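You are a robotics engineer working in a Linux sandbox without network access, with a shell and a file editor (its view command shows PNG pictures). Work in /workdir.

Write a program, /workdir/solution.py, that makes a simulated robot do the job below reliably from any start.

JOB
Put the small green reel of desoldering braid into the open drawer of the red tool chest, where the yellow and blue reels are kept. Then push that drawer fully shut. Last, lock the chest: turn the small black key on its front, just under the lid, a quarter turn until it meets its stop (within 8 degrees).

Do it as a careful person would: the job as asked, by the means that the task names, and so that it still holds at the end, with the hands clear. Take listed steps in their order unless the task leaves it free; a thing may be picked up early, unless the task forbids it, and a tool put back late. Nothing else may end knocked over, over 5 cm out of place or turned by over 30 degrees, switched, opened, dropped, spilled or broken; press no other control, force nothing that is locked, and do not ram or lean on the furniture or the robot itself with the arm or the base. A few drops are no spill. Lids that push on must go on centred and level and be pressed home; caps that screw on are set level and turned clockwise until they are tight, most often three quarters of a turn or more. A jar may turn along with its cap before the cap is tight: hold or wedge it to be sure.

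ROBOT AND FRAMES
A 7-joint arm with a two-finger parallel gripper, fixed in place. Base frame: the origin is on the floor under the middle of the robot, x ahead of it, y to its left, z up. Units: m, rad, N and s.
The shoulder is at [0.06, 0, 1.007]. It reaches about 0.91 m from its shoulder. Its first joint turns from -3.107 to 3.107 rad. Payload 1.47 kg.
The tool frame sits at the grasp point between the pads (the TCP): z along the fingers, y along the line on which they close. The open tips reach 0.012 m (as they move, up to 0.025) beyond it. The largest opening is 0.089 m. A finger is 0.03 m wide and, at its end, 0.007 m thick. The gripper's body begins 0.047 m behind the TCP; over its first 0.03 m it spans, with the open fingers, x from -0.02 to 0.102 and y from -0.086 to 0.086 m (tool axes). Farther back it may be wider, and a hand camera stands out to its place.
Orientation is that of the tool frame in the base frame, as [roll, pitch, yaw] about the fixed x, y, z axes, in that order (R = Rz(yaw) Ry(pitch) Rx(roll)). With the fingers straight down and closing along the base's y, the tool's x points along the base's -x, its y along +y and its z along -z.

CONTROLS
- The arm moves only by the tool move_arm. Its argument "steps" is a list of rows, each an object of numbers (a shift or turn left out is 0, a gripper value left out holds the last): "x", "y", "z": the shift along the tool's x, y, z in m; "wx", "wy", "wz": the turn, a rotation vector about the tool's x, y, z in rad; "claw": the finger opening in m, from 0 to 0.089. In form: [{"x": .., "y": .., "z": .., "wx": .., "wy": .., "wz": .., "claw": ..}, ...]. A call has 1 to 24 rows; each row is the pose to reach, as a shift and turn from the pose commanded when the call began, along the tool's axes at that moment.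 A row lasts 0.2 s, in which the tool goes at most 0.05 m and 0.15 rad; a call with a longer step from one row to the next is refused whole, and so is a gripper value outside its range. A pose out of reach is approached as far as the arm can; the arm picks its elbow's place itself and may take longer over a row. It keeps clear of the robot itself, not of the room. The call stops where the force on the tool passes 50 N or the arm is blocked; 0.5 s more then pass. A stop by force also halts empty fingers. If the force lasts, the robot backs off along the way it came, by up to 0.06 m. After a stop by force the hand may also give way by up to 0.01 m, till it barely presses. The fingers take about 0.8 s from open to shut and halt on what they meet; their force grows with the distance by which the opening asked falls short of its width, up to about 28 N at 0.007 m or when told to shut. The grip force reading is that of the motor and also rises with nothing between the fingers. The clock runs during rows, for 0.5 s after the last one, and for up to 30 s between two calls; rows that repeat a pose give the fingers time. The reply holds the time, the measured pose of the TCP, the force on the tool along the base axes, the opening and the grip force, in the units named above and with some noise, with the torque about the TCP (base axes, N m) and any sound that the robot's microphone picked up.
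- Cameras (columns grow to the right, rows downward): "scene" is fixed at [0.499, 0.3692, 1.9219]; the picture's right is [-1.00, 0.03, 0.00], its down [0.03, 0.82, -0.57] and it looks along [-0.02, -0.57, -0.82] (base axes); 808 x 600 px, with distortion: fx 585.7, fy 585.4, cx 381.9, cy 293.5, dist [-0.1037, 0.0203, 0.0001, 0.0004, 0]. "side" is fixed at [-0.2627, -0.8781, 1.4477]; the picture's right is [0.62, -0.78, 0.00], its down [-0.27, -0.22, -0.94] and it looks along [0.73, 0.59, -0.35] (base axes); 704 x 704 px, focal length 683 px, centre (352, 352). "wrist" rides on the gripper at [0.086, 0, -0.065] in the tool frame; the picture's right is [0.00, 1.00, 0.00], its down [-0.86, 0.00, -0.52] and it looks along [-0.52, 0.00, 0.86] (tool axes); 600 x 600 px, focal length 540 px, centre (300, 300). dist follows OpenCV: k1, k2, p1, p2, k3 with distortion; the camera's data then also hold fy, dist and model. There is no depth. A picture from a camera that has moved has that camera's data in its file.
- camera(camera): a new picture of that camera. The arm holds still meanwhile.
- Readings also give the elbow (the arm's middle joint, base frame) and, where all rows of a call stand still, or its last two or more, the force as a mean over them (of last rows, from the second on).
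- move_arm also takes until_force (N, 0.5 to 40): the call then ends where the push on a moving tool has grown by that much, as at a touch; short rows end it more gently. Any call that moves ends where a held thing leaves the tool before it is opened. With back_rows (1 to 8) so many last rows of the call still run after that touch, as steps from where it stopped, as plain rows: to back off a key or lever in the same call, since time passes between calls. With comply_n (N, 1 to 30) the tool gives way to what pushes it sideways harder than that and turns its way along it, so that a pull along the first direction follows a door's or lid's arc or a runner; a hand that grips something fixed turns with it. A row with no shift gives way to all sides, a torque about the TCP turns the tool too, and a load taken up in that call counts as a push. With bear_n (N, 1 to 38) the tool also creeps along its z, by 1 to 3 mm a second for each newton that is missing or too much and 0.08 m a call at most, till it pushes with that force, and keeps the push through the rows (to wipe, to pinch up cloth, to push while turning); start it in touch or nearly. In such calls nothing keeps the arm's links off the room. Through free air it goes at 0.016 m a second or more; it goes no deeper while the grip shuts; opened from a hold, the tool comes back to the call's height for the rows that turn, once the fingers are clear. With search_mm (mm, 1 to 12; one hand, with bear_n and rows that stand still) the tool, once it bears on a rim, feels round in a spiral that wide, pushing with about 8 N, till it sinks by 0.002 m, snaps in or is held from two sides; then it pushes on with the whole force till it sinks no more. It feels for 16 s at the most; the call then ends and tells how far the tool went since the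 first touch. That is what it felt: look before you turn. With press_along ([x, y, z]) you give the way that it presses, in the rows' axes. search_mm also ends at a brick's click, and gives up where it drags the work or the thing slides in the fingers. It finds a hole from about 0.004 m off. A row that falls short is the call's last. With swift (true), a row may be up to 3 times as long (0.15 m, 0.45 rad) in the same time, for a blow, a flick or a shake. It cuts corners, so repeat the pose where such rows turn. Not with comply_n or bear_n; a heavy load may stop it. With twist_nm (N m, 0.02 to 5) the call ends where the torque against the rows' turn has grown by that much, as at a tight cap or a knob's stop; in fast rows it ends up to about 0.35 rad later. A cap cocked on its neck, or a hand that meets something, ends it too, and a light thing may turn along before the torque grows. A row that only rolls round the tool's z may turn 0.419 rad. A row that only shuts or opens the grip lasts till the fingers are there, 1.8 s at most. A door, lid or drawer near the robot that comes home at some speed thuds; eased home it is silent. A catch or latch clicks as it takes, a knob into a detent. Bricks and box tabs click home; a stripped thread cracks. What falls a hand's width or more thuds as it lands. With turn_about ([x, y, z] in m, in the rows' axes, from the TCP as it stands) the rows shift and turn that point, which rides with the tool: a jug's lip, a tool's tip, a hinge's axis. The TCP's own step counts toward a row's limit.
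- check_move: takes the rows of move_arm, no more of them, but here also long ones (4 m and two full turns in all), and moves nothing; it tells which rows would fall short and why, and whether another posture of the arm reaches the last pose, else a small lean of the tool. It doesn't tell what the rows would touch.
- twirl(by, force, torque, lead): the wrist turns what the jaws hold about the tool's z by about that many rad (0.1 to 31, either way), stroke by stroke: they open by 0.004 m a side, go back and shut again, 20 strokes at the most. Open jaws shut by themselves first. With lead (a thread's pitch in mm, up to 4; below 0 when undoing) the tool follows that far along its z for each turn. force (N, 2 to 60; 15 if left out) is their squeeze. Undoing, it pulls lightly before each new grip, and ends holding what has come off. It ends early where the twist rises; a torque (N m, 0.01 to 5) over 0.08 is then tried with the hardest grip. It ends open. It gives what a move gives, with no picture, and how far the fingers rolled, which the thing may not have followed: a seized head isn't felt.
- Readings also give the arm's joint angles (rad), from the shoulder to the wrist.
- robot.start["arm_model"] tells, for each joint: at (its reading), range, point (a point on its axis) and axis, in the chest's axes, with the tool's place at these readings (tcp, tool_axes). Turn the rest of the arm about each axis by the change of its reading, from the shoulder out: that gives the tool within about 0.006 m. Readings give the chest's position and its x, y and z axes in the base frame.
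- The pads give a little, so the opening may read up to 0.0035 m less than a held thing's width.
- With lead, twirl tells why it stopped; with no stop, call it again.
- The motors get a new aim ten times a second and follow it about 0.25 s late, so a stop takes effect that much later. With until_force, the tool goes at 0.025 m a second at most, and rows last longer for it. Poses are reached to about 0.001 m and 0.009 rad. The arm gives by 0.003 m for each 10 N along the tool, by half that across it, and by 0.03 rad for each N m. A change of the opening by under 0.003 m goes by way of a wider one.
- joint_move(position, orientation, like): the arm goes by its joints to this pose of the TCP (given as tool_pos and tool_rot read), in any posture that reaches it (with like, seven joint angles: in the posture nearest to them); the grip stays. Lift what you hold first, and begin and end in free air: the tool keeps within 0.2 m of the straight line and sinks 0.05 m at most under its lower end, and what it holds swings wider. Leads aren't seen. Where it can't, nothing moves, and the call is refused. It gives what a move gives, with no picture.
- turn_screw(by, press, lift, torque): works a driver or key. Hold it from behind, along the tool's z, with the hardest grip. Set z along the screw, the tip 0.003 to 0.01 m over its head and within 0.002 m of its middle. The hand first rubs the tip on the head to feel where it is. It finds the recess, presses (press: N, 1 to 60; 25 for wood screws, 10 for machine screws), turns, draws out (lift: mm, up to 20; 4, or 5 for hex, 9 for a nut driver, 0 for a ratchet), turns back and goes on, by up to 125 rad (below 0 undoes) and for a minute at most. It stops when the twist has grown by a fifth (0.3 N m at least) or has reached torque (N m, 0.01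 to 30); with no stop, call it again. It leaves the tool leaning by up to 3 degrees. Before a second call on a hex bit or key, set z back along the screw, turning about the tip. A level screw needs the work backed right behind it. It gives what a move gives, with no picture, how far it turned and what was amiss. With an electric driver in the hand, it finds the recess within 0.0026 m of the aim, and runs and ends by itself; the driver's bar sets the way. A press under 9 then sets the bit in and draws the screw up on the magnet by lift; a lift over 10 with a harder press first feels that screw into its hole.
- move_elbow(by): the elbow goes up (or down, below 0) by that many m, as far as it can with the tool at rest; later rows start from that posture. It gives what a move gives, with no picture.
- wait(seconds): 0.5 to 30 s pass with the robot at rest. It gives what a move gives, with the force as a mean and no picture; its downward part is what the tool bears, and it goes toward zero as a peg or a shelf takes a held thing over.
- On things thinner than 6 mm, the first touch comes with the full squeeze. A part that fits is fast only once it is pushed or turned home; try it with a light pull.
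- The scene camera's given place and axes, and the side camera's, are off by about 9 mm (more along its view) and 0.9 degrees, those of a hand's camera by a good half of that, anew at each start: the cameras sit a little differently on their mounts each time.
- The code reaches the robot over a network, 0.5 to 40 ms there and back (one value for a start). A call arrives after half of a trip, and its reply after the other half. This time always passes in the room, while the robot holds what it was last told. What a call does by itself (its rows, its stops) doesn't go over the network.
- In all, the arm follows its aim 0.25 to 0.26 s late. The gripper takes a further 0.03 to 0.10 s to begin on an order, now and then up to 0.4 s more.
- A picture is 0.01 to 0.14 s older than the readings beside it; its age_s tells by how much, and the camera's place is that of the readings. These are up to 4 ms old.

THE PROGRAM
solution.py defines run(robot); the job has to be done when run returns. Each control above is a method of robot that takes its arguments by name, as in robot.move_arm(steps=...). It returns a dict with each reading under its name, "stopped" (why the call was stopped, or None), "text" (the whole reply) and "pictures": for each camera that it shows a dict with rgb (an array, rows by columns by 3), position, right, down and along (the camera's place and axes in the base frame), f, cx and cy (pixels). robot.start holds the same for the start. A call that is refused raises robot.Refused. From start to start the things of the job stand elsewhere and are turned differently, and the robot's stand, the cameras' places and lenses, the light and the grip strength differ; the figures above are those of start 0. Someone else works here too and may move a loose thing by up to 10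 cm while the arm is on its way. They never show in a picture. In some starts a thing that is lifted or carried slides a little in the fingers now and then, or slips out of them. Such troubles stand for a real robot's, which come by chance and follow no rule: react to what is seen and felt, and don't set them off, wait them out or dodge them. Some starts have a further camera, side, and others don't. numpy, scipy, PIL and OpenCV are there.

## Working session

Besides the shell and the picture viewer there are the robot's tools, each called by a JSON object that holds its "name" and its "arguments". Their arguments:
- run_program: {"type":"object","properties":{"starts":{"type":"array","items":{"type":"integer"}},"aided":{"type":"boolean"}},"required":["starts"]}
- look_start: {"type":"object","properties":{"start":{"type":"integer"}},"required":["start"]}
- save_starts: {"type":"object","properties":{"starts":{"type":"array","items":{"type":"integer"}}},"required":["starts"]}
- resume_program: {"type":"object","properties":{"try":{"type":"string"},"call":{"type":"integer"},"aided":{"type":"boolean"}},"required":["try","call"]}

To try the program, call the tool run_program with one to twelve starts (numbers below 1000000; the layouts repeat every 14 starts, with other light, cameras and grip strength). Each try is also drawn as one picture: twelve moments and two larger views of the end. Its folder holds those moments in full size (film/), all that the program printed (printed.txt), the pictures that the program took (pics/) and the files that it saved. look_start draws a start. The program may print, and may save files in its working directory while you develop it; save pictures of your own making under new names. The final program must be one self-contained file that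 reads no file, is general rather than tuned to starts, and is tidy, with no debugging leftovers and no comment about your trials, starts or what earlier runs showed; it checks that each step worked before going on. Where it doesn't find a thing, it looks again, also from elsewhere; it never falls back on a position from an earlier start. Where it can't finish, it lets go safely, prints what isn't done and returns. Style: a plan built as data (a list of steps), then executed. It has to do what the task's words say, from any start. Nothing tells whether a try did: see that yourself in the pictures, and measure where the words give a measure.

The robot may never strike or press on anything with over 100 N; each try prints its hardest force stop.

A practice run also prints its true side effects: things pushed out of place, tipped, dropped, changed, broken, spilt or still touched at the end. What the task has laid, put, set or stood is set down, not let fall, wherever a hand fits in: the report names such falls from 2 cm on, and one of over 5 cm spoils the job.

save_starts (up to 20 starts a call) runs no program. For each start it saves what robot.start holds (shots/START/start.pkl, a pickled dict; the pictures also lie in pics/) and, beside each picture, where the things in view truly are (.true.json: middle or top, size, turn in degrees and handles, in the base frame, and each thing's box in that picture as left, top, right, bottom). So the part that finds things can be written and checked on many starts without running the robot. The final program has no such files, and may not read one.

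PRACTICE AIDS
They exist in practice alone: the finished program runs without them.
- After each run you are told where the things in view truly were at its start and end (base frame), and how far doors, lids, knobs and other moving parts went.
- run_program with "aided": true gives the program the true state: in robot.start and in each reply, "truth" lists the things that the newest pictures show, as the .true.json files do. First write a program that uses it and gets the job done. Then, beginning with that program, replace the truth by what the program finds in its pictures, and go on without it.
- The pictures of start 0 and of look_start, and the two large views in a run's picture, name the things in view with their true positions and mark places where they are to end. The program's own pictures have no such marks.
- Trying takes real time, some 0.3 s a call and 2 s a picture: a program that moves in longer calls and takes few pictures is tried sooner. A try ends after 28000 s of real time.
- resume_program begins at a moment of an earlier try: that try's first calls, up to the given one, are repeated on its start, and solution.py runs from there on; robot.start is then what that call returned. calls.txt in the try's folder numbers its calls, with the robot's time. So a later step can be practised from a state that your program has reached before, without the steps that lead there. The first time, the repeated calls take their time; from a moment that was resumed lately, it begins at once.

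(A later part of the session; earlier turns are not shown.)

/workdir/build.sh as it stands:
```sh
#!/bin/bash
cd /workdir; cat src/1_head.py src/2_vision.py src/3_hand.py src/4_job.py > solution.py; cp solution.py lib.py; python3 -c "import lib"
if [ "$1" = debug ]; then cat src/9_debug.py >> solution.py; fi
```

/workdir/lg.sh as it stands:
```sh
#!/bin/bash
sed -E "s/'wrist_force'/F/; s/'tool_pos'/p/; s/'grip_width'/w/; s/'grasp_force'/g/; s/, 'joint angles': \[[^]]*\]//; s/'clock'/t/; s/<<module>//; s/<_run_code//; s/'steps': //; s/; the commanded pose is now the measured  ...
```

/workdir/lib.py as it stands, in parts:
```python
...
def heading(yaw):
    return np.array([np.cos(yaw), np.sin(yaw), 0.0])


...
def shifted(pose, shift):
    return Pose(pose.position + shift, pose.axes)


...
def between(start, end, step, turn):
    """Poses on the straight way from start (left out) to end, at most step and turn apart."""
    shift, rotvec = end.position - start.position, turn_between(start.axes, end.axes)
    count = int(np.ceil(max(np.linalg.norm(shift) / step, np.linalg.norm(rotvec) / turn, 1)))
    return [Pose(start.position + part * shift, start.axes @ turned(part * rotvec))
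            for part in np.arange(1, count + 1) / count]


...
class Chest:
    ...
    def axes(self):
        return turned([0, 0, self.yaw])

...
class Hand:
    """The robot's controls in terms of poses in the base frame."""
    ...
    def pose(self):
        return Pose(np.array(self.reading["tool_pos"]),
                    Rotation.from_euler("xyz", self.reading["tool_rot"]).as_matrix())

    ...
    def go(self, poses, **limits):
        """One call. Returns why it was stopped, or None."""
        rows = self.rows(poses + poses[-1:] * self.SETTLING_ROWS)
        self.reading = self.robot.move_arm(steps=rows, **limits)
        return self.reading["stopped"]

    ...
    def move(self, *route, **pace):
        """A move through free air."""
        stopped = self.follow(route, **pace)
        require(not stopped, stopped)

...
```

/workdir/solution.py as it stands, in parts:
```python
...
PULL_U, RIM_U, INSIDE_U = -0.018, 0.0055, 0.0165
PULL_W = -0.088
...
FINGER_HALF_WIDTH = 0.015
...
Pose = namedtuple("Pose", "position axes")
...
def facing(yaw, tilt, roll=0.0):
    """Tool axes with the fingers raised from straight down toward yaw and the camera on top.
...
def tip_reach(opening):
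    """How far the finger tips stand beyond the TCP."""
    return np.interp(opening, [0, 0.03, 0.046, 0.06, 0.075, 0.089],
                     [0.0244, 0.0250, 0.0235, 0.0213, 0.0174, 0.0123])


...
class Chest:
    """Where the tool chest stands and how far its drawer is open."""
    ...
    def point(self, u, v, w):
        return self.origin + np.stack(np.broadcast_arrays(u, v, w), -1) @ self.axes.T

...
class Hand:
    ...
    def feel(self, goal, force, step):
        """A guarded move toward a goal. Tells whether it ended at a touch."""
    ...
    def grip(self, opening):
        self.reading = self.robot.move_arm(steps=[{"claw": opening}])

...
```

{"name": "run_program", "arguments": {"starts": [110,100,104,106,109]}}

```text
start 110: the program ran to its end; ended at 123 s after 99 calls; force stops 0; side effects: desoldering braid was let fall 4 cm into its place; picture: runs/014_start110/film.png
truly, at the start (base frame, m): desoldering braid middle [0.733, -0.245, 0.905], turned -55.0 degrees; inside of the tool chest braid drawer top [0.462, 0.388, 1.114], turned -45.0 degrees; tool chest braid drawer middle [0.441, 0.367, 1.122], slid to 0.15 (shut 0.0, open 0.212); tool chest lock key middle [0.492, 0.347, 1.231], turned to 0.0 degrees (shut 0.0, open 90.0)
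truly, at the end (base frame, m): desoldering braid middle [0.579, 0.374, 1.119], turned 7.0 degrees; tool chest braid drawer middle [0.547, 0.474, 1.122], slid to -0.0 (shut 0.0, open 0.212); tool chest lock key middle [0.492, 0.347, 1.231], turned to 90.0 degrees (shut 0.0, open 90.0); tool chest tweezers drawer middle [0.547, 0.474, 1.171], slid to 0.0 (shut 0.0, open 0.212); desoldering braid middle [0.535, 0.461, 1.119], turned -35.0 degrees; tool chest lid middle [0.669, 0.397, 1.29], turned to -0.0 degrees (shut 0.0, open 95.0); desoldering braid middle [0.474, 0.516, 1.119], turned -51.0 degrees; tool chest drivers drawer middle [0.645, 0.372, 1.067], slid to 0.0 (shut 0.0, open 0.212); tool chest flux drawer middle [0.746, 0.275, 1.171], slid to 0.0 (shut 0.0, open 0.212); desoldering braid middle [0.6, 0.53, 1.119], turned -39.0 degrees; tool chest stubs drawer middle [0.746, 0.275, 1.122], slid to 0.0 (shut 0.0, open 0.212); tool chest boards drawer middle [0.645, 0.372, 1.006], slid to 0.0 (shut 0.0, open 0.212); flux pen middle [0.251, 0.363, 0.908], turned 35.0 degrees; brass standoff middle [0.325, 0.453, 0.913], turned -45.0 degrees; tool chest spools drawer middle [0.644, 0.372, 0.941], slid to 0.0 (shut 0.0, open 0.212)
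truly, parts that move: tool chest braid drawer slides from 0 (shut) to 212 (open) mm: 150 at the start, -0 to 150 on the way, -0 at the end; tool chest lock key turns from 0 (shut) to 90 (open) degrees: 0 at the start, 0 to 90 on the way, 90 at the end; tool chest lid turns from 0 (shut) to 95 (open) degrees: -0 at the start, -0 to -0 on the way, -0 at the end; tool chest tweezers drawer slides from 0 (shut) to 212 (open) mm: 0 at the start, 0 to 0 on the way, 0 at the end; tool chest drivers drawer slides from 0 (shut) to 212 (open) mm: 0 at the start, 0 to 0 on the way, 0 at the end; tool chest flux drawer slides from 0 (shut) to 212 (open) mm: 0 at the start, 0 to 0 on the way, 0 at the end; tool chest stubs drawer slides from 0 (shut) to 212 (open) mm: 0 at the start, 0 to 0 on the way, 0 at the end; tool chest boards drawer slides from 0 (shut) to 212 (open) mm: 0 at the start, 0 to 0 on the way, 0 at the end
lock at [0.5048 0.36   1.231 ], chest turned 45.3 degrees, drawer open 0.1521 m
green reel at [ 0.7333 -0.2439  0.9055]
carry the reel to the drawer: the reel slipped out of the fingers
green reel at [ 0.6581 -0.1078  0.9055]
forced drop 0.3 0.0314315553032944
set the reel down there: forced drop
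green reel at [0.4723 0.2687 1.1195]
pick up the reel: the reel lies where the hand cannot grasp it
green reel at [0.472  0.2685 1.1195]
reel lies at [0.4722 0.2687 1.1195]
drawer stops 0.0013 m from shut
lock at [0.5054 0.36   1.2306], key at 0 degrees
key turned to 90.0 degrees
key seen at 90 degrees
Done: the reel is in the drawer, the drawer is shut and the chest is locked.

start 100: the program ran to its end; ended at 98 s after 78 calls; force stops 1, the hardest at 50 N; side effects: desoldering braid was let fall 4 cm into its place; picture: runs/014_start100/film.png
truly, at the start (base frame, m): desoldering braid middle [0.677, 0.025, 0.905], turned -27.0 degrees; inside of the tool chest braid drawer top [0.462, 0.458, 1.114], turned -45.0 degrees; tool chest braid drawer middle [0.442, 0.438, 1.122], slid to 0.15 (shut 0.0, open 0.212); tool chest lock key middle [0.492, 0.417, 1.231], turned to 0.0 degrees (shut 0.0, open 90.0); desoldering braid middle [0.429, 0.425, 1.119], turned -35.0 degrees; desoldering braid middle [0.368, 0.481, 1.119], turned -51.0 degrees; desoldering braid middle [0.494, 0.495, 1.119], turned -39.0 degrees; desoldering braid middle [0.434, 0.554, 1.119], turned -46.0 degrees
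truly, at the end (base frame, m): desoldering braid middle [0.569, 0.446, 1.119], turned -3.0 degrees; tool chest braid drawer middle [0.548, 0.544, 1.122], slid to -0.0 (shut 0.0, open 0.212); tool chest lock key middle [0.492, 0.417, 1.231], turned to 90.0 degrees (shut 0.0, open 90.0); tool chest tweezers drawer middle [0.548, 0.544, 1.171], slid to 0.0 (shut 0.0, open 0.212); desoldering braid middle [0.535, 0.531, 1.119], turned -35.0 degrees; tool chest lid middle [0.67, 0.467, 1.29], turned to -0.0 degrees (shut 0.0, open 95.0); precision screwdriver middle [0.617, 0.416, 1.065], turned -44.0 degrees; desoldering braid middle [0.474, 0.587, 1.119], turned -51.0 degrees; flux pen middle [0.705, 0.3, 1.171], turned -40.0 degrees; tool chest drivers drawer middle [0.645, 0.443, 1.067], slid to 0.0 (shut 0.0, open 0.212); tool chest flux drawer middle [0.746, 0.345, 1.171], slid to 0.0 (shut 0.0, open 0.212); desoldering braid middle [0.6, 0.601, 1.119], turned -39.0 degrees; tool chest stubs drawer middle [0.746, 0.345, 1.122], slid to 0.0 (shut 0.0, open 0.212); tool chest boards drawer middle [0.645, 0.443, 1.006], slid to 0.0 (shut 0.0, open 0.212); desoldering braid middle [0.54, 0.66, 1.119], turned -46.0 degrees; flux pen middle [0.251, 0.434, 0.908], turned 35.0 degrees
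truly, parts that move: tool chest braid drawer slides from 0 (shut) to 212 (open) mm: 150 at the start, -0 to 150 on the way, -0 at the end; tool chest lock key turns from 0 (shut) to 90 (open) degrees: 0 at the start, 0 to 90 on the way, 90 at the end; tool chest tweezers drawer slides from 0 (shut) to 212 (open) mm: 0 at the start, 0 to 0 on the way, 0 at the end; tool chest lid turns from 0 (shut) to 95 (open) degrees: -0 at the start, -0 to -0 on the way, -0 at the end; tool chest drivers drawer slides from 0 (shut) to 212 (open) mm: 0 at the start, 0 to 0 on the way, 0 at the end; tool chest flux drawer slides from 0 (shut) to 212 (open) mm: 0 at the start, 0 to 0 on the way, 0 at the end; tool chest stubs drawer slides from 0 (shut) to 212 (open) mm: 0 at the start, 0 to 0 on the way, 0 at the end; tool chest boards drawer slides from 0 (shut) to 212 (open) mm: 0 at the start, 0 to 0 on the way, 0 at the end
lock at [0.5041 0.4296 1.2309], chest turned 45.2 degrees, drawer open 0.1501 m
green reel at [0.6775 0.0252 0.9054]
forced drop 0.3 0.028982092740320056
set the reel down there: forced drop
green reel at [0.4626 0.3411 1.1194]
pick up the reel: the reel lies where the hand cannot grasp it
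green reel at [0.4626 0.341  1.1194]
reel lies at [0.4624 0.341  1.1194]
drawer stops -0.0001 m from shut
lock at [0.5049 0.4293 1.2306], key at 0 degrees
key turned to 90.1 degrees
key seen at 90 degrees
Done: the reel is in the drawer, the drawer is shut and the chest is locked.

start 104: the program ran to its end; ended at 99 s after 78 calls; force stops 0; side effects: desoldering braid was let fall 5 cm into its place; picture: runs/014_start104/film.png
truly, at the start (base frame, m): desoldering braid middle [0.034, -0.728, 0.905], turned 125.0 degrees; inside of the tool chest braid drawer top [0.494, -0.497, 1.114], turned -135.0 degrees; tool chest braid drawer middle [0.473, -0.477, 1.122], slid to 0.15 (shut 0.0, open 0.212); tool chest lock key middle [0.453, -0.527, 1.231], turned to 0.0 degrees (shut 0.0, open 90.0)
truly, at the end (base frame, m): desoldering braid middle [0.482, -0.603, 1.119], turned 155.0 degrees; tool chest braid drawer middle [0.58, -0.583, 1.122], slid to -0.0 (shut 0.0, open 0.212); tool chest lock key middle [0.453, -0.527, 1.231], turned to 90.0 degrees (shut 0.0, open 90.0); tool chest tweezers drawer middle [0.58, -0.583, 1.171], slid to 0.0 (shut 0.0, open 0.212); desoldering braid middle [0.567, -0.57, 1.119], turned -125.0 degrees; tool chest lid middle [0.503, -0.705, 1.29], turned to -0.0 degrees (shut 0.0, open 95.0); precision screwdriver middle [0.452, -0.653, 1.065], turned -134.0 degrees; tool chest drivers drawer middle [0.478, -0.68, 1.067], slid to 0.0 (shut 0.0, open 0.212); flux pen middle [0.379, -0.78, 1.171], turned -133.0 degrees; tool chest flux drawer middle [0.381, -0.782, 1.171], slid to 0.0 (shut 0.0, open 0.212); desoldering braid middle [0.636, -0.635, 1.119], turned -129.0 degrees; tool chest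 stubs drawer middle [0.381, -0.782, 1.122], slid to 0.0 (shut 0.0, open 0.212); tool chest boards drawer middle [0.478, -0.68, 1.006], slid to 0.0 (shut 0.0, open 0.212); flux pen middle [0.469, -0.286, 0.908], turned -55.0 degrees; brass standoff middle [0.559, -0.361, 0.913], turned -135.0 degrees; tool chest spools drawer middle [0.478, -0.68, 0.941], slid to 0.0 (shut 0.0, open 0.212)
truly, parts that move: tool chest braid drawer slides from 0 (shut) to 212 (open) mm: 150 at the start, -0 to 150 on the way, -0 at the end; tool chest lock key turns from 0 (shut) to 90 (open) degrees: 0 at the start, 0 to 90 on the way, 90 at the end; tool chest lid turns from 0 (shut) to 95 (open) degrees: -0 at the start, -0 to -0 on the way, -0 at the end; tool chest tweezers drawer slides from 0 (shut) to 212 (open) mm: 0 at the start, 0 to 0 on the way, 0 at the end; tool chest flux drawer slides from 0 (shut) to 212 (open) mm: 0 at the start, 0 to 0 on the way, 0 at the end; tool chest drivers drawer slides from 0 (shut) to 212 (open) mm: 0 at the start, 0 to 0 on the way, 0 at the end; tool chest boards drawer slides from 0 (shut) to 212 (open) mm: 0 at the start, 0 to 0 on the way, 0 at the end; tool chest stubs drawer slides from 0 (shut) to 212 (open) mm: 0 at the start, 0 to 0 on the way, 0 at the end
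lock at [ 0.4635 -0.5387  1.2312], chest turned -44.7 degrees, drawer open 0.1488 m
green reel at [ 0.0325 -0.7296  0.9057]
forced drop 0.3 0.030807233506664908
set the reel down there: forced drop
green reel at [ 0.376  -0.4967  1.1197]
pick up the reel: the reel lies where the hand cannot grasp it
green reel at [ 0.3759 -0.4967  1.1197]
reel lies at [ 0.3761 -0.4967  1.1197]
drawer stops -0.0017 m from shut
lock at [ 0.4635 -0.5394  1.231 ], key at 0 degrees
key turned to 90.0 degrees
key seen at 90 degrees
Done: the reel is in the drawer, the drawer is shut and the chest is locked.

start 106: the program ran to its end; ended at 102 s after 78 calls; force stops 0; side effects: desoldering braid was let fall 5 cm into its place; picture: runs/014_start106/film.png
truly, at the start (base frame, m): desoldering braid middle [-0.011, -0.791, 0.905], turned -139.0 degrees; inside of the tool chest braid drawer top [0.564, -0.497, 1.114], turned -135.0 degrees; tool chest braid drawer middle [0.544, -0.477, 1.122], slid to 0.15 (shut 0.0, open 0.212); tool chest lock key middle [0.523, -0.528, 1.231], turned to 0.0 degrees (shut 0.0, open 90.0)
truly, at the end (base frame, m): desoldering braid middle [0.536, -0.611, 1.119], turned -104.0 degrees; tool chest braid drawer middle [0.65, -0.583, 1.122], slid to -0.0 (shut 0.0, open 0.212); tool chest lock key middle [0.523, -0.528, 1.231], turned to 90.0 degrees (shut 0.0, open 90.0); tweezers middle [0.638, -0.564, 1.168], turned -136.0 degrees; tool chest tweezers drawer middle [0.65, -0.583, 1.171], slid to 0.0 (shut 0.0, open 0.212); desoldering braid middle [0.637, -0.57, 1.119], turned -125.0 degrees; tool chest lid middle [0.573, -0.705, 1.29], turned to -0.0 degrees (shut 0.0, open 95.0); desoldering braid middle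 [0.693, -0.51, 1.119], turned -141.0 degrees; tool chest drivers drawer middle [0.549, -0.68, 1.067], slid to 0.0 (shut 0.0, open 0.212); tool chest flux drawer middle [0.451, -0.782, 1.171], slid to 0.0 (shut 0.0, open 0.212); desoldering braid middle [0.707, -0.635, 1.119], turned -129.0 degrees; tool chest stubs drawer middle [0.451, -0.782, 1.122], slid to 0.0 (shut 0.0, open 0.212); tool chest boards drawer middle [0.549, -0.68, 1.006], slid to 0.0 (shut 0.0, open 0.212); desoldering braid middle [0.766, -0.576, 1.119], turned -136.0 degrees; flux pen middle [0.54, -0.286, 0.908], turned -55.0 degrees; brass standoff middle [0.629, -0.361, 0.913], turned -135.0 degrees
truly, parts that move: tool chest braid drawer slides from 0 (shut) to 212 (open) mm: 150 at the start, -0 to 150 on the way, -0 at the end; tool chest lock key turns from 0 (shut) to 90 (open) degrees: 0 at the start, 0 to 90 on the way, 90 at the end; tool chest lid turns from 0 (shut) to 95 (open) degrees: -0 at the start, -0 to -0 on the way, -0 at the end; tool chest tweezers drawer slides from 0 (shut) to 212 (open) mm: 0 at the start, 0 to 0 on the way, 0 at the end; tool chest flux drawer slides from 0 (shut) to 212 (open) mm: 0 at the start, 0 to 0 on the way, 0 at the end; tool chest drivers drawer slides from 0 (shut) to 212 (open) mm: 0 at the start, 0 to 0 on the way, 0 at the end; tool chest stubs drawer slides from 0 (shut) to 212 (open) mm: 0 at the start, 0 to 0 on the way, 0 at the end; tool chest boards drawer slides from 0 (shut) to 212 (open) mm: 0 at the start, 0 to 0 on the way, 0 at the end
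lock at [ 0.5341 -0.5366  1.2317], chest turned -45.0 degrees, drawer open 0.1491 m
green reel at [-0.0097 -0.7891  0.9062]
forced drop 0.6 0.03214795984480106
set the reel down there: forced drop
green reel at [ 0.4311 -0.5006  1.1202]
pick up the reel: the reel lies where the hand cannot grasp it
green reel at [ 0.4304 -0.5012  1.1202]
reel lies at [ 0.4304 -0.5009  1.1202]
drawer stops -0.0032 m from shut
lock at [ 0.535  -0.5378  1.2304], key at 0 degrees
key turned to 90.0 degrees
key seen at 90 degrees
Done: the reel is in the drawer, the drawer is shut and the chest is locked.

start 109: the program ran to its end; ended at 104 s after 81 calls; force stops 0; side effects: desoldering braid was let fall 4 cm into its place; picture: runs/014_start109/film.png
truly, at the start (base frame, m): desoldering braid middle [0.776, -0.157, 0.905], turned 22.0 degrees; inside of the tool chest braid drawer top [0.532, 0.458, 1.114], turned -45.0 degrees; tool chest braid drawer middle [0.512, 0.438, 1.122], slid to 0.15 (shut 0.0, open 0.212); tool chest lock key middle [0.563, 0.417, 1.231], turned to 0.0 degrees (shut 0.0, open 90.0); desoldering braid middle [0.5, 0.425, 1.119], turned -35.0 degrees; desoldering braid middle [0.439, 0.481, 1.119], turned -51.0 degrees
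truly, at the end (base frame, m): desoldering braid middle [0.65, 0.442, 1.119], turned 38.0 degrees; tool chest braid drawer middle [0.618, 0.544, 1.122], slid to -0.0 (shut 0.0, open 0.212); tool chest lock key middle [0.563, 0.417, 1.231], turned to 90.0 degrees (shut 0.0, open 90.0); tool chest tweezers drawer middle [0.618, 0.544, 1.171], slid to 0.0 (shut 0.0, open 0.212); desoldering braid middle [0.606, 0.531, 1.119], turned -35.0 degrees; tool chest lid middle [0.74, 0.468, 1.29], turned to -0.0 degrees (shut 0.0, open 95.0); precision screwdriver middle [0.688, 0.416, 1.065], turned -44.0 degrees; desoldering braid middle [0.545, 0.587, 1.119], turned -51.0 degrees; tool chest drivers drawer middle [0.716, 0.443, 1.067], slid to 0.0 (shut 0.0, open 0.212); tool chest flux drawer middle [0.817, 0.346, 1.171], slid to 0.0 (shut 0.0, open 0.212); desoldering braid middle [0.67, 0.601, 1.119], turned -39.0 degrees; tool chest stubs drawer middle [0.817, 0.346, 1.122], slid to 0.0 (shut 0.0, open 0.212); tool chest boards drawer middle [0.715, 0.443, 1.006], slid to 0.0 (shut 0.0, open 0.212); flux pen middle [0.321, 0.434, 0.908], turned 35.0 degrees; brass standoff middle [0.396, 0.523, 0.913], turned -45.0 degrees; tool chest spools drawer middle [0.715, 0.443, 0.941], slid to 0.0 (shut 0.0, open 0.212)
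truly, parts that move: tool chest braid drawer slides from 0 (shut) to 212 (open) mm: 150 at the start, -0 to 150 on the way, -0 at the end; tool chest lock key turns from 0 (shut) to 90 (open) degrees: 0 at the start, 0 to 90 on the way, 90 at the end; tool chest tweezers drawer slides from 0 (shut) to 212 (open) mm: 0 at the start, 0 to 0 on the way, 0 at the end; tool chest lid turns from 0 (shut) to 95 (open) degrees: -0 at the start, -0 to -0 on the way, -0 at the end; tool chest drivers drawer slides from 0 (shut) to 212 (open) mm: 0 at the start, 0 to 0 on the way, 0 at the end; tool chest flux drawer slides from 0 (shut) to 212 (open) mm: 0 at the start, 0 to 0 on the way, 0 at the end; tool chest boards drawer slides from 0 (shut) to 212 (open) mm: 0 at the start, 0 to 0 on the way, 0 at the end; tool chest stubs drawer slides from 0 (shut) to 212 (open) mm: 0 at the start, 0 to 0 on the way, 0 at the end
lock at [0.5752 0.4294 1.2311], chest turned 45.1 degrees, drawer open 0.1495 m
green reel at [ 0.7773 -0.1568  0.9056]
forced drop 0.6 0.028593353332717363
set the reel down there: forced drop
green reel at [0.5434 0.3369 1.1196]
pick up the reel: the reel lies where the hand cannot grasp it
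green reel at [0.5433 0.337  1.1196]
reel lies at [0.5433 0.3371 1.1196]
drawer stops 0.0002 m from shut
lock at [0.5758 0.4297 1.2309], key at 0 degrees
key turned to 90.1 degrees
key seen at 90 degrees
Done: the reel is in the drawer, the drawer is shut and the chest is locked.
```

```bash
cd /workdir && ./lg.sh runs/014_start100/log.txt | sed -n 28,80p | cut -c1-330; grep -n "50 N\|passed" runs/014_start100/log.txt | cut -c1-900
```

```text
28 move_arm {23, 'until_force': 2.5} go<feel<pick_reel {t: 31.9, p: [0.6767, 0.0259, 0.9259], F: [0.4, 0.1, 0.7], w: 0.0597, g: 0.5, 'stopped': "row 21: the force on the tool changed by as much as was asked; the commanded pose now lies on the row's line, as far along as the tool got"}
29 move_arm {3} go<follow<move<pick_reel {t: 33.0, p: [0.6777, 0.0254, 0.9284], F: [0.2, 0.0, -0.4], w: 0.0597, g: 0.1}
30 move_arm {1} grip<pick_reel {t: 34.7, p: [0.6777, 0.0254, 0.9283], F: [0.1, 0.5, -0.1], w: 0.0439, g: 27.8}
31 move_arm {4} go<follow<carry<pick_reel {t: 36.0, p: [0.6601, 0.024, 0.9744], F: [-1.1, -0.2, -0.4], w: 0.0439, g: 28.3}
32 check_move {1} reaches<route_to<carry_reel 
33 move_arm {19} go<follow<carry<carry_reel {t: 40.6, p: [0.4623, 0.3499, 1.1875], F: [-0.4, -0.2, -0.8], w: 0.0439, g: 27.3}
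34 move_arm {3} go<follow<move<_s {t: 41.8, p: [0.4657, 0.3429, 1.1875], F: [0.9, -0.7, -0.1], w: 0.0439, g: 27.6}
35 move_arm {1} grip<_s {t: 42.7, p: [0.4657, 0.3429, 1.1875], F: [-0.6, -0.7, 0.1], w: 0.0538, g: 0.0}
36 move_arm {1} grip<find_reel {t: 43.8, p: [0.4657, 0.3429, 1.1875], F: [0.8, 0.4, 0.4], w: 0.0884, g: 0.1}
37 check_move {1} reaches<route_to<travel<look_down_at 
38 move_arm {6} go<follow<move<travel {t: 45.5, p: [0.3918, 0.348, 1.2899], F: [-0.7, 0.4, -0.1], w: 0.0884, g: 0.0}
39 camera {'camera': 'wrist'} picture<look<look_down_at<find_reel 
40 move_arm {1} grip<find_reel {t: 46.3, p: [0.392, 0.3481, 1.2897], F: [0.6, 0.4, 0.0], w: 0.0884, g: 0.0}
41 check_move {1} reaches<route_to<travel<look_down_at 
42 move_arm {3} go<follow<move<travel {t: 47.5, p: [0.3912, 0.3441, 1.2916], F: [0.3, 0.1, -1.1], w: 0.0884, g: 0.1}
43 camera {'camera': 'wrist'} picture<look<look_down_at<find_reel 
44 move_arm {1} grip<check_reel_stowed {t: 48.7, p: [0.3912, 0.3441, 1.2916], F: [-1.2, 0.0, -0.3], w: 0.0597, g: 0.1}
45 check_move {1} reaches<route_to<travel<look_down_at 
46 move_arm {3} go<follow<move<travel {t: 49.8, p: [0.3923, 0.3437, 1.2915], F: [-0.6, -0.1, -0.1], w: 0.0597, g: 0.0}
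47 camera {'camera': 'wrist'} picture<look<look_down_at<check_reel_stowed 
48 move_arm {1} grip<shut_drawer {t: 51.2, p: [0.3923, 0.3437, 1.2915], F: [-0.1, 0.1, -0.3], w: 0.0001, g: 20.8}
49 check_move {1} reaches<route_to<travel<shut_drawer 
50 move_arm {5} go<follow<move<travel {t: 52.7, p: [0.3196, 0.3147, 1.202], F: [0.1, 0.2, -0.3], w: 0.0001, g: 21.8}
51 move_arm {5} go<follow<move<shut_drawer {t: 54.2, p: [0.3197, 0.3171, 1.1528], F: [0.1, 0.1, 0.4], w: 0.0001, g: 21.1}
52 move_arm {24, 'until_force': 8} go<feel<shut_drawer {t: 59.6, p: [0.3979, 0.3917, 1.1471], F: [0.1, 0.5, 0.3], w: 0.0001, g: 22.1}
53 move_arm {5, 'until_force': 8} go<feel<shut_drawer {t: 61.1, p: [0.4079, 0.4029, 1.1437], F: [-1.1, -0.7, -0.6], w: 0.0001, g: 21.6}
54 move_arm {9, 'until_force': 8} go<feel<shut_drawer {t: 63.5, p: [0.4305, 0.4275, 1.1452], F: [-1.1, -1.5, -0.5], w: 0.0001, g: 21.8}
55 move_arm {24, 'until_force': 6} go<feel<shut_drawer {t: 66.1, p: [0.4354, 0.4323, 1.1457], F: [0.1, -0.9, 0.2], w: 0.0001, g: 22.1, 'stopped': 'row 11: the force on the tool passed its limit at 50 N (the readings are from after the stop)'}
56 move_arm {3} go<follow<move<shut_drawer {t: 67.3, p: [0.4126, 0.4105, 1.1444], F: [0.3, -0.5, 0.2], w: 0.0001, g: 21.3}
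57 move_arm {1} grip<take_key {t: 68.4, p: [0.4126, 0.4105, 1.1444], F: [-0.1, -0.8, -0.6], w: 0.0222, g: 0.0}
58 check_move {1} reaches<route_to<travel<take_key 
59 move_arm {15} go<follow<move<travel {t: 71.9, p: [0.4463, 0.3693, 1.2291], F: [0.0, -0.5, 0.1], w: 0.0222, g: 0.0}
60 camera {'camera': 'wrist'} picture<look<take_key 
61 check_move {1} reaches<route_to<travel<take_key 
62 move_arm {9} go<follow<move<travel {t: 74.4, p: [0.4446, 0.37, 1.2318], F: [0.7, 0.3, -0.2], w: 0.0222, g: 0.0}
63 camera {'camera': 'wrist'} picture<look<take_key 
64 check_move {1} reaches<route_to<travel<take_key 
65 move_arm {9} go<follow<move<travel {t: 76.8, p: [0.4439, 0.3684, 1.2324], F: [-0.5, 0.3, -1.0], w: 0.0222, g: 0.1}
66 camera {'camera': 'wrist'} picture<look<take_key 
67 move_arm {3} go<follow<move<take_key {t: 78.2, p: [0.4558, 0.3799, 1.2308], F: [-0.3, 0.9, -0.3], w: 0.0222, g: 0.1}
68 move_arm {13, 'until_force': 3} go<feel<take_key {t: 81.3, p: [0.4778, 0.401, 1.2308], F: [0.2, 0.0, -0.5], w: 0.0222, g: 0.0}
69 move_arm {3} go<follow<move<take_key {t: 82.5, p: [0.478, 0.4022, 1.2294], F: [1.1, 0.2, 0.7], w: 0.0222, g: 0.0}
70 move_arm {1} grip<take_key {t: 83.6, p: [0.4776, 0.4027, 1.2293], F: [-0.6, 0.5, 1.1], w: 0.004, g: 26.4}
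71 move_arm {24, 'twist_nm': 0.3} go<follow<turn_key {t: 88.9, p: [0.4767, 0.4037, 1.2306], F: [-0.4, 3.2, 0.8], w: 0.004, g: 26.3}
72 move_arm {4, 'twist_nm': 0.3} go<follow<turn_key {t: 90.2, p: [0.4767, 0.4037, 1.2309], F: [-5.7, 2.9, -0.5], w: 0.004, g: 26.1}
73 move_arm {23, 'twist_nm': 0.2} go<follow<turn_key {t: 93.0, p: [0.4767, 0.4037, 1.231], F: [-2.8, 1.2, 1.0], w: 0.004, g: 26.2, 'heard': 'click', 'stopped': 'row 12: the torque grew by the amount asked'}
74 move_arm {1} grip<release_key {t: 94.0, p: [0.4769, 0.4036, 1.231], F: [0.2, 0.3, 0.1], w: 0.0219, g: 0.0}
75 move_arm {5} go<follow<move<release_key {t: 95.5, p: [0.4445, 0.3689, 1.2312], F: [0.6, -0.6, -0.6], w: 0.0219, g: 0.0}
76 camera {'camera': 'wrist'} picture<look<release_key 
77 check_move {1} reaches<route_to<travel<stand_clear 
78 move_arm {9} go<follow<move<travel {t: 97.9, p: [0.415, 0.3359, 1.2806], F: [0.2, 0.6, 0.0], w: 0.0219, g: 0.1}
55:55 move_arm {'steps': 24, 'until_force': 6} go<feel<shut_drawer<<module> {'clock': 66.1, 'tool_pos': [0.4354, 0.4323, 1.1457], 'wrist_force': [0.1, -0.9, 0.2], 'grip_width': 0.0001, 'grasp_force': 22.1, 'stopped': 'stopped in row 11: the force on the tool passed its limit at 50 N (the readings are from after the stop); the commanded pose is now the measured one', 'joint angles': [0.291, -0.269, 0.562, 2.244, 0.267, 0.168, -0.119]}
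```

```bash
cd /workdir && for d in runs/0*_start*; do [ -f $d/log.txt ] && echo "$d $(./lg.sh $d/log.txt | grep "until_force': 6" | cut -c1-200 | sed 's/go<feel<shut_drawer//; s/the force on the tool//') $(grep "until_force': 6" $d/log.txt | grep -o "'joint angles.*") $(grep 'drawer stops' $d/printed.txt | cut -d' ' -f3)"; done | sed "s/move_arm {24, 'until_force': 6}//; s/w: [0-9.]*, g: [0-9.]*, //; s/changed by as much as was asked.*'joint angles'//" | cut -c1-250; sed -n 50,58p runs/014_start100/calls.txt
```

```text
runs/008_start1 63  follow<feel<shut_drawer {t: 83.8, p: [0.6636, 0.0465, 1.1445], F: [-3.4, -0.3, -0.9], w: 0.0001, g: 17.0}
64 move_arm {4, 'until_force': 6} follow<feel<shut_drawer {t: 85.1, p: [0.6636, 0.0466, 1.1446], F: [-7.8, -1.0, 1.3], w: 0.0001, g: 16.9}
71  follow<feel<shut_drawer {t: 96.5, p: [0.6635, 0.0472, 1.1443], F: [-2.5, 0.0, -0.3], w: 0.0001, g: 17.8}
72 move_arm {4, 'until_force': 6} follow<feel<shut_drawer {t: 97.5, p: [0.6635, 0.047, 1.1447], F: [0.0, 0.0, -0.2], 'stopped': "row 3:  changed by as much as  'joint angles': [0.066, -0.115, -0.003, 2.129, -0.302, 0.178, 0.335]}
'joint angles': [0.063, -0.115, -0.002, 2.128, -0.311, 0.182, 0.347]}
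'joint angles': [0.059, -0.115, 0.002, 2.135, -0.321, 0.166, 0.353]}
'joint angles': [0.058, -0.117, 0.003, 2.129, -0.325, 0.18, 0.361]} -0.0041
-0.0040
runs/008_start10 51  follow<feel<shut_drawer {t: 75.5, p: [0.6135, -0.0046, 1.1466], F: [-1.2, -0.2, 0.4], 'stopped': "row 23:  changed by as much a 'joint angles': [0.072, -0.295, -0.08, 2.307, -0.065, 0.169, 0.04]} -0.0028
runs/008_start11 82  follow<feel<shut_drawer {t: 102.7, p: [0.5059, 0.4324, 1.1453], F: [-0.6, -1.2, 0.6], 'stopped': "row 20:  changed by as much a 'joint angles': [0.447, -0.07, 0.326, 2.082, 0.12, 0.166, -0.11]} -0.0018
runs/008_start13 51  follow<feel<shut_drawer {t: 74.3, p: [0.6137, 0.0477, 1.1454], F: [-0.3, 0.0, 0.8], 'stopped': "row 22:  changed by as much as  'joint angles': [0.7, -0.333, -0.595, 2.241, -0.833, 0.291, 0.73]} -0.0036
runs/008_start2 65  follow<feel<shut_drawer {t: 81.3, p: [0.4349, 0.433, 1.1454], F: [-0.7, -0.1, -0.2], 'stopped': "row 22:  changed by as much as 'joint angles': [0.794, -0.229, 0.047, 2.243, -0.239, 0.175, 0.276]} -0.0022
runs/008_start3 50  follow<feel<shut_drawer {t: 71.5, p: [0.5022, -0.4361, 1.1437], F: [-0.1, 0.5, -1.0], 'stopped': "row 20:  changed by as much a 'joint angles': [-0.365, -0.072, -0.417, 2.086, -0.152, 0.159, 0.131]} -0.0010
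runs/008_start4 51  follow<feel<shut_drawer {t: 77.6, p: [0.4342, 0.5035, 1.1451], F: [-0.8, -1.4, -0.7], w: 0.0002, g: 21.9}
52 move_arm {4, 'until_force': 6} follow<feel<shut_drawer {t: 78.9, p: [0.4345, 0.5038, 1.145], F: [-0.1, -1.2, 0.5], 'stopped': "row 4:  changed by as much as 'joint angles': [0.424, -0.049, 0.489, 2.037, -0.428, 0.211, 0.506]}
'joint angles': [0.421, -0.047, 0.49, 2.033, -0.447, 0.213, 0.524]} -0.0044
runs/008_start6   
runs/008_start7 51  follow<feel<shut_drawer {t: 74.2, p: [0.7136, 0.0976, 1.1456], F: [-0.4, -0.6, 0.8], 'heard': 'thud', 'stopped': "row 19:  chan 'joint angles': [0.169, 0.068, -0.033, 1.904, -0.482, 0.237, 0.546]} -0.0024
runs/008_start8 149  follow<feel<shut_drawer {t: 151.4, p: [0.5377, -0.4714, 1.1449], F: [-0.4, 0.6, 0.2], 'stopped': "row 22:  changed by as much  'joint angles': [-1.438, 0.127, 0.67, 1.887, -0.26, 0.201, 0.194]} -0.0030
runs/008_start9 50  follow<feel<shut_drawer {t: 71.5, p: [0.5017, -0.5073, 1.1461], F: [0.7, 0.3, 1.0], 'stopped': "row 23:  changed by as much  'joint angles': [-0.407, 0.117, -0.449, 1.868, 0.389, 0.222, -0.374]} -0.0029
runs/009_start13   
runs/009_start6   
runs/010_start13 115   {t: 149.9, p: [0.6136, 0.0467, 1.1445], F: [-0.8, -0.5, 0.3], 'stopped': "row 13:  changed by as much a 'joint angles': [1.597, 0.326, -1.845, 1.737, -2.393, -0.6, 2.608]} -0.0009
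runs/010_start6 101 move_arm {23, 'until_force': 6}  {t: 133.5, p: [0.4668, -0.4716, 1.1451], F: [-0.4, 0.3, 0.4], 'stopped': "row 10:  changed by as much a 'joint angles': [-2.121, -0.166, 1.244, 2.03, 0.749, 0.25, -0.654]} 0.0008
runs/011_start8 49   {t: 70.9, p: [0.538, -0.4708, 1.1459], F: [-0.6, 0.7, -0.5], 'stopped': "row 13:  changed by as much as 
73   {t: 105.5, p: [0.5371, -0.4718, 1.1453], F: [-1.0, -0.2, 0.5], 'stopped': "row 14:  changed by as much a 'joint angles': [-0.182, 0.119, -0.606, 1.888, 0.197, 0.195, -0.138]}
'joint angles': [-0.435, 0.105, -0.349, 1.894, 0.134, 0.187, -0.11]} -0.0008
-0.0006
runs/012_start100 49   {t: 70.1, p: [0.4351, 0.4324, 1.1454], F: [-0.2, -0.2, 0.5], 'stopped': "row 13:  changed by as much as was 'joint angles': [0.284, -0.269, 0.567, 2.243, 0.255, 0.171, -0.105]} -0.0003
runs/012_start101 49   {t: 72.0, p: [0.5033, -0.4349, 1.1452], F: [-0.3, 0.8, 0.1], 'heard': 'thud', 'stopped': "row 14:  changed  'joint angles': [-0.379, -0.072, -0.4, 2.079, -0.129, 0.175, 0.106]} -0.0012
runs/012_start102 64 move_arm {23, 'until_force': 6}  {t: 82.9, p: [0.435, 0.5032, 1.1459], F: [-0.6, 0.1, 0.3], 'stopped': "row 12:  changed by as much as wa 'joint angles': [0.042, -0.066, 0.866, 2.039, -0.349, 0.204, 0.452]} 0.0003
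runs/012_start103 66 move_arm {23, 'until_force': 6}  {t: 80.7, p: [0.5371, -0.472, 1.1449], F: [-0.1, 0.0, -0.3], 'stopped': "row 14:  changed by as much as  'joint angles': [-0.834, 0.098, 0.052, 1.897, -0.037, 0.18, 0.038]} -0.0014
runs/012_start104 49   {t: 70.1, p: [0.4671, -0.4714, 1.1457], F: [0.0, 0.1, 0.4], 'stopped': "row 14:  changed by as much as was  'joint angles': [-0.888, -0.059, 0.042, 2.065, 0.284, 0.188, -0.314]} -0.0018
runs/012_start105 59   {t: 79.6, p: [0.7135, 0.0965, 1.1456], F: [-0.5, 0.3, 0.0], 'stopped': "row 13:  changed by as much as w 'joint angles': [0.497, 0.072, -0.367, 1.909, -0.408, 0.23, 0.499]} -0.0000
runs/012_start106 49 move_arm {23, 'until_force': 6}  {t: 72.8, p: [0.5379, -0.4712, 1.1455], F: [-0.7, 0.3, 0.1], 'stopped': "row 15:  changed by as much as was 'joint angles': [-1.164, 0.106, 0.389, 1.89, -0.176, 0.194, 0.148]} -0.0022
runs/012_start107 78 move_arm {22, 'until_force': 6}  {t: 98.9, p: [0.503, -0.5058, 1.1456], F: [-0.8, -1.3, 0.1], 'heard': 'thud', 'stopped': "row 13:  changed  'joint angles': [-0.756, 0.105, -0.089, 1.876, 0.272, 0.209, -0.302]} -0.0012
runs/012_start108 50   {t: 73.4, p: [0.6133, -0.0046, 1.1452], F: [-1.0, -1.1, 0.1], 'heard': 'thud', 'stopped': "row 15:  chan 'joint angles': [-0.447, -0.319, 0.447, 2.288, 0.513, 0.201, -0.401]} -0.0011
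runs/012_start109 52 move_arm {23, 'until_force': 6}  {t: 75.0, p: [0.5059, 0.4324, 1.1441], F: [-0.6, 0.0, 0.1], 'stopped': "row 12:  changed by as much as was  'joint angles': [0.339, -0.072, 0.436, 2.084, 0.192, 0.162, -0.175]} -0.0001
runs/012_start110 70   {t: 88.2, p: [0.435, 0.362, 1.1446], F: [-1.1, -0.1, -0.3], 'stopped': "row 12:  changed by as much as was  'joint angles': [-0.019, -0.539, 0.73, 2.328, 1.009, 0.38, -0.77]} 0.0011
runs/012_start111 50 move_arm {23, 'until_force': 6}  {t: 72.3, p: [0.6135, 0.0479, 1.1471], F: [-0.9, 0.1, -0.6], 'stopped': "row 15:  changed by as much as was 'joint angles': [-0.072, -0.291, 0.145, 2.295, -0.164, 0.178, 0.23]} -0.0016
runs/014_start100 55   {t: 66.1, p: [0.4354, 0.4323, 1.1457], F: [0.1, -0.9, 0.2], 'stopped': 'row 11:  passed its limit at 50  'joint angles': [0.291, -0.269, 0.562, 2.244, 0.267, 0.168, -0.119]} -0.0001
runs/014_start104 55 move_arm {23, 'until_force': 6}  {t: 67.0, p: [0.4663, -0.4721, 1.1447], F: [-0.6, 1.2, -0.7], 'heard': 'thud', 'stopped': "row 14:  changed 'joint angles': [-0.988, -0.059, 0.141, 2.066, 0.316, 0.182, -0.347]} -0.0017
runs/014_start106 55 move_arm {23, 'until_force': 6}  {t: 70.3, p: [0.5383, -0.4709, 1.1466], F: [-0.7, 0.4, 0.3], 'stopped': "row 17:  changed by as much as was 'joint angles': [-1.208, 0.108, 0.436, 1.885, -0.159, 0.202, 0.129]} -0.0032
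runs/014_start109 58   {t: 71.8, p: [0.5065, 0.4318, 1.145], F: [0.0, 0.3, -0.4], 'stopped': "row 11:  changed by as much as was a 'joint angles': [0.328, -0.072, 0.445, 2.082, 0.192, 0.164, -0.175]} 0.0002
runs/014_start110 76 move_arm {23, 'until_force': 6}  {t: 91.5, p: [0.4365, 0.3603, 1.1432], F: [-0.8, -0.5, -0.4], 'stopped': "row 10:  changed by as much as 'joint angles': [-0.101, -0.572, 0.784, 2.32, 1.079, 0.424, -0.812]} 0.0013
50 52.7 s move_arm
51 54.2 s move_arm
52 59.6 s move_arm
53 61.1 s move_arm
54 63.5 s move_arm
55 66.1 s move_arm
56 67.3 s move_arm
57 68.4 s move_arm
58 68.4 s check_move
```

```bash
cd /workdir && cp lib.py solution.py && cat >> solution.py <<'E'


def run(robot):
    hand = Hand(robot)
    way = heading(np.radians(45))
    start = hand.pose
    along = lambda: round(1000 * (hand.pose.position - start.position) @ way, 2)
    print("single steps of 0.4 mm")
    for k in range(1, 30):
        hand.reading = robot.move_arm(steps=[dict(zip("xyz", map(float, start.axes.T @ way * 0.0004)))])
        f = -way @ hand.reading["wrist_force"]
        print(k, along(), (1000 * (hand.pose.position - start.position)).round(2), round(f, 1), hand.reading.get("heard"), hand.reading["stopped"])
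        if f > 8:
            break
    for step in (0.0008, 0.0004, 0.002):
        out = []
        for n in range(25):
            hand.move(shifted(start, way * (0.002 + 0.00008 * n)))
            poses = between(hand.pose, shifted(hand.pose, way * step * 21.5), step, 0.1)
            stopped = hand.go(poses, until_force=6) or ""
            out.append((along(), "LIMIT " + stopped[:90] if "limit" in stopped else stopped[15:17]))
        print(step, out)
E
```

```text
(no output)
```

{"name": "resume_program", "arguments": {"try": "runs/014_start100", "call": 54}}

```text
start 100: the program ran to its end; ended at 348 s after 176 calls; force stops 0; side effects: chest drawer3 is still touched; desoldering braid was let fall 4 cm into its place; picture: runs/015_start100/film.png
truly, at the start (base frame, m): desoldering braid middle [0.677, 0.025, 0.905], turned -27.0 degrees; inside of the tool chest braid drawer top [0.462, 0.458, 1.114], turned -45.0 degrees; tool chest braid drawer middle [0.442, 0.438, 1.122], slid to 0.15 (shut 0.0, open 0.212); tool chest lock key middle [0.492, 0.417, 1.231], turned to 0.0 degrees (shut 0.0, open 90.0); desoldering braid middle [0.429, 0.425, 1.119], turned -35.0 degrees; desoldering braid middle [0.368, 0.481, 1.119], turned -51.0 degrees; desoldering braid middle [0.494, 0.495, 1.119], turned -39.0 degrees; desoldering braid middle [0.434, 0.554, 1.119], turned -46.0 degrees
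truly, at the end (base frame, m): desoldering braid middle [0.569, 0.446, 1.119], turned -3.0 degrees; tool chest braid drawer middle [0.548, 0.544, 1.122], slid to -0.0 (shut 0.0, open 0.212); tool chest lock key middle [0.492, 0.417, 1.231], turned to 0.0 degrees (shut 0.0, open 90.0); desoldering braid middle [0.535, 0.531, 1.119], turned -35.0 degrees; tool chest tweezers drawer middle [0.548, 0.544, 1.171], slid to 0.0 (shut 0.0, open 0.212); desoldering braid middle [0.474, 0.587, 1.119], turned -51.0 degrees; tool chest drivers drawer middle [0.645, 0.443, 1.067], slid to 0.0 (shut 0.0, open 0.212); desoldering braid middle [0.6, 0.601, 1.119], turned -39.0 degrees; tool chest boards drawer middle [0.645, 0.443, 1.006], slid to 0.0 (shut 0.0, open 0.212); desoldering braid middle [0.54, 0.66, 1.119], turned -46.0 degrees; brass standoff middle [0.325, 0.523, 0.913], turned -45.0 degrees; tool chest lid middle [0.67, 0.467, 1.29], turned to -0.0 degrees (shut 0.0, open 95.0); tool chest spools drawer middle [0.645, 0.442, 0.941], slid to 0.0 (shut 0.0, open 0.212); flux pen middle [0.251, 0.434, 0.908], turned 35.0 degrees; flux pen middle [0.705, 0.3, 1.171], turned -40.0 degrees; tool chest stubs drawer middle [0.746, 0.345, 1.122], slid to 0.0 (shut 0.0, open 0.212)
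truly, parts that move: tool chest braid drawer slides from 0 (shut) to 212 (open) mm: 150 at the start, -0 to 150 on the way, -0 at the end; tool chest lock key turns from 0 (shut) to 90 (open) degrees: 0 at the start, 0 to 0 on the way, 0 at the end; tool chest tweezers drawer slides from 0 (shut) to 212 (open) mm: 0 at the start, 0 to 0 on the way, 0 at the end; tool chest lid turns from 0 (shut) to 95 (open) degrees: -0 at the start, -0 to -0 on the way, -0 at the end; tool chest drivers drawer slides from 0 (shut) to 212 (open) mm: 0 at the start, 0 to 0 on the way, 0 at the end; tool chest flux drawer slides from 0 (shut) to 212 (open) mm: 0 at the start, 0 to 0 on the way, 0 at the end; tool chest stubs drawer slides from 0 (shut) to 212 (open) mm: 0 at the start, 0 to 0 on the way, 0 at the end; tool chest boards drawer slides from 0 (shut) to 212 (open) mm: 0 at the start, 0 to 0 on the way, 0 at the end
 None None
13 5.16 [3.5 3.8 0.2] 2.1 None None
14 5.23 [ 3.5  3.9 -0.3] 0.6 None None
15 5.94 [ 4.5  3.9 -0.6] 1.0 None None
16 6.01 [ 4.8  3.7 -0.5] 1.3 None None
17 5.94 [ 4.7  3.7 -0.6] -0.6 None None
18 6.65 [5.  4.4 0.2] 1.5 None None
19 6.72 [5.  4.5 0.4] 3.4 None None
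20 6.72 [5.  4.5 0.4] 3.7 None None
21 6.72 [5.  4.5 0.4] 4.6 None None
22 6.72 [5.  4.5 0.3] 3.5 None None
23 6.72 [5.  4.5 0.3] 3.7 None None
24 6.72 [5.  4.5 0.4] 5.9 None None
25 6.72 [5.  4.5 0.4] 6.2 None None
26 6.72 [5.  4.5 0.4] 9.1 None None
0.0008 [(np.float64(6.65), '6:'), (np.float64(6.58), '9:'), (np.float64(6.79), '9:'), (np.float64(6.51), '10'), (np.float64(7.0), '9:'), (np.float64(6.79), '10'), (np.float64(6.72), '10'), (np.float64(6.72), '10'), (np.float64(6.51), '8:'), (np.float64(6.65), '9:'), (np.float64(6.58), '9:'), (np.float64(6.86), '6:'), (np.float64(6.93), '11'), (np.float64(6.65), '9:'), (np.float64(6.65), '7:'), (np.float64(6.72), '9:'), (np.float64(6.79), '9:'), (np.float64(6.86), '8:'), (np.float64(6.65), '7:'), (np.float64(6.51), '8:'), (np.float64(6.72), '7:'), (np.float64(6.79), '8:'), (np.float64(6.51), '8:'), (np.float64(6.51), '6:'), (np.float64(6.65), '7:')]
0.0004 [(np.float64(6.65), '20'), (np.float64(6.65), '16'), (np.float64(6.93), '18'), (np.float64(6.79), '17'), (np.float64(6.72), '16'), (np.float64(6.79), '17'), (np.float64(6.86), '18'), (np.float64(6.86), '16'), (np.float64(6.79), '15'), (np.float64(6.79), '16'), (np.float64(6.58), '18'), (np.float64(6.72), '12'), (np.float64(6.79), '18'), (np.float64(6.72), '18'), (np.float64(6.65), '14'), (np.float64(6.79), '13'), (np.float64(6.58), '15'), (np.float64(6.79), '15'), (np.float64(6.79), '13'), (np.float64(6.86), '13'), (np.float64(6.79), '15'), (np.float64(6.79), '14'), (np.float64(6.72), '13'), (np.float64(6.86), '15'), (np.float64(6.79), '13')]
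0.002 [(np.float64(6.65), '5:'), (np.float64(6.65), '5:'), (np.float64(6.79), '5:'), (np.float64(6.65), '5:'), (np.float64(6.86), '5:'), (np.float64(6.72), '5:'), (np.float64(6.65), '4:'), (np.float64(6.65), '5:'), (np.float64(6.86), '5:'), (np.float64(6.72), '5:'), (np.float64(6.79), '5:'), (np.float64(6.79), '4:'), (np.float64(6.58), '5:'), (np.float64(6.65), '5:'), (np.float64(6.65), '5:'), (np.float64(6.65), '5:'), (np.float64(6.72), '3:'), (np.float64(6.65), '5:'), (np.float64(6.79), '4:'), (np.float64(6.72), '4:'), (np.float64(6.65), '4:'), (np.float64(6.79), '5:'), (np.float64(6.58), '4:'), (np.float64(6.65), '4:'), (np.float64(6.86), '4:')]
```

```bash
cd /workdir && ./build.sh && cat > src/9_closings.py <<'E'


def run(robot):
    hand = Hand(robot)
    chest = Chest([0.5041, 0.4296, 1.2309], np.radians(45.1))
    corner = np.array([FINGER_HALF_WIDTH, 0, tip_reach(0)])
    rng = np.random.default_rng(1)

    def pushing(opening, v, w):
        axes = facing(chest.yaw, 55)
        return Pose(chest.point(PULL_U - opening, v, w) - axes @ corner, axes)

    def gripping(u):
        return Pose(chest.point(u - tip_reach(0.02), 0.05, PULL_W), facing(chest.yaw, 75, 90))

    hand.feel(pushing(-0.01, 0.05, PULL_W), 6, 0.0008)
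    tally = {}
    for n in range(CYCLES):
        step = STEPS[n % len(STEPS)]
        hand.move(pushing(0.03, 0.05, PULL_W))
        hand.grip(0.036)
        hand.move(gripping(-0.04), gripping(-0.007), step=0.02)
        hand.grip(0.0)
        width = hand.opening
        hand.move(gripping(-0.019), step=0.004)
        hand.grip(0.036)
        v, w = 0.05 + rng.uniform(-0.002, 0.002), PULL_W + rng.uniform(-0.001, 0.001)
        hand.move(gripping(-0.05), pushing(0.03, v, w))
        hand.grip(0.0)
        hand.feel(pushing(0.007 + rng.uniform(-0.001, 0.001), v, w), 8, 0.005)
        before = -heading(chest.yaw) @ hand.reading["wrist_force"]
        hand.feel(pushing(-0.01, v, w), 6, step)
        stopped = hand.reading["stopped"] or ""
        tally.setdefault(step, Counter()).update(["n", str(hand.reading.get("heard"))])
        if "limit" in stopped or n < 2:
            print(n, step, width, round(before, 1), stopped[:75], hand.reading.get("heard"))
    print(tally)
E
cat src/9_closings.py >> solution.py && printf '\nCYCLES, STEPS = 150, (0.0008, 0.0004, 0.002)\n' >> solution.py && python3 -c "import solution"
```

```text
(no output)
```

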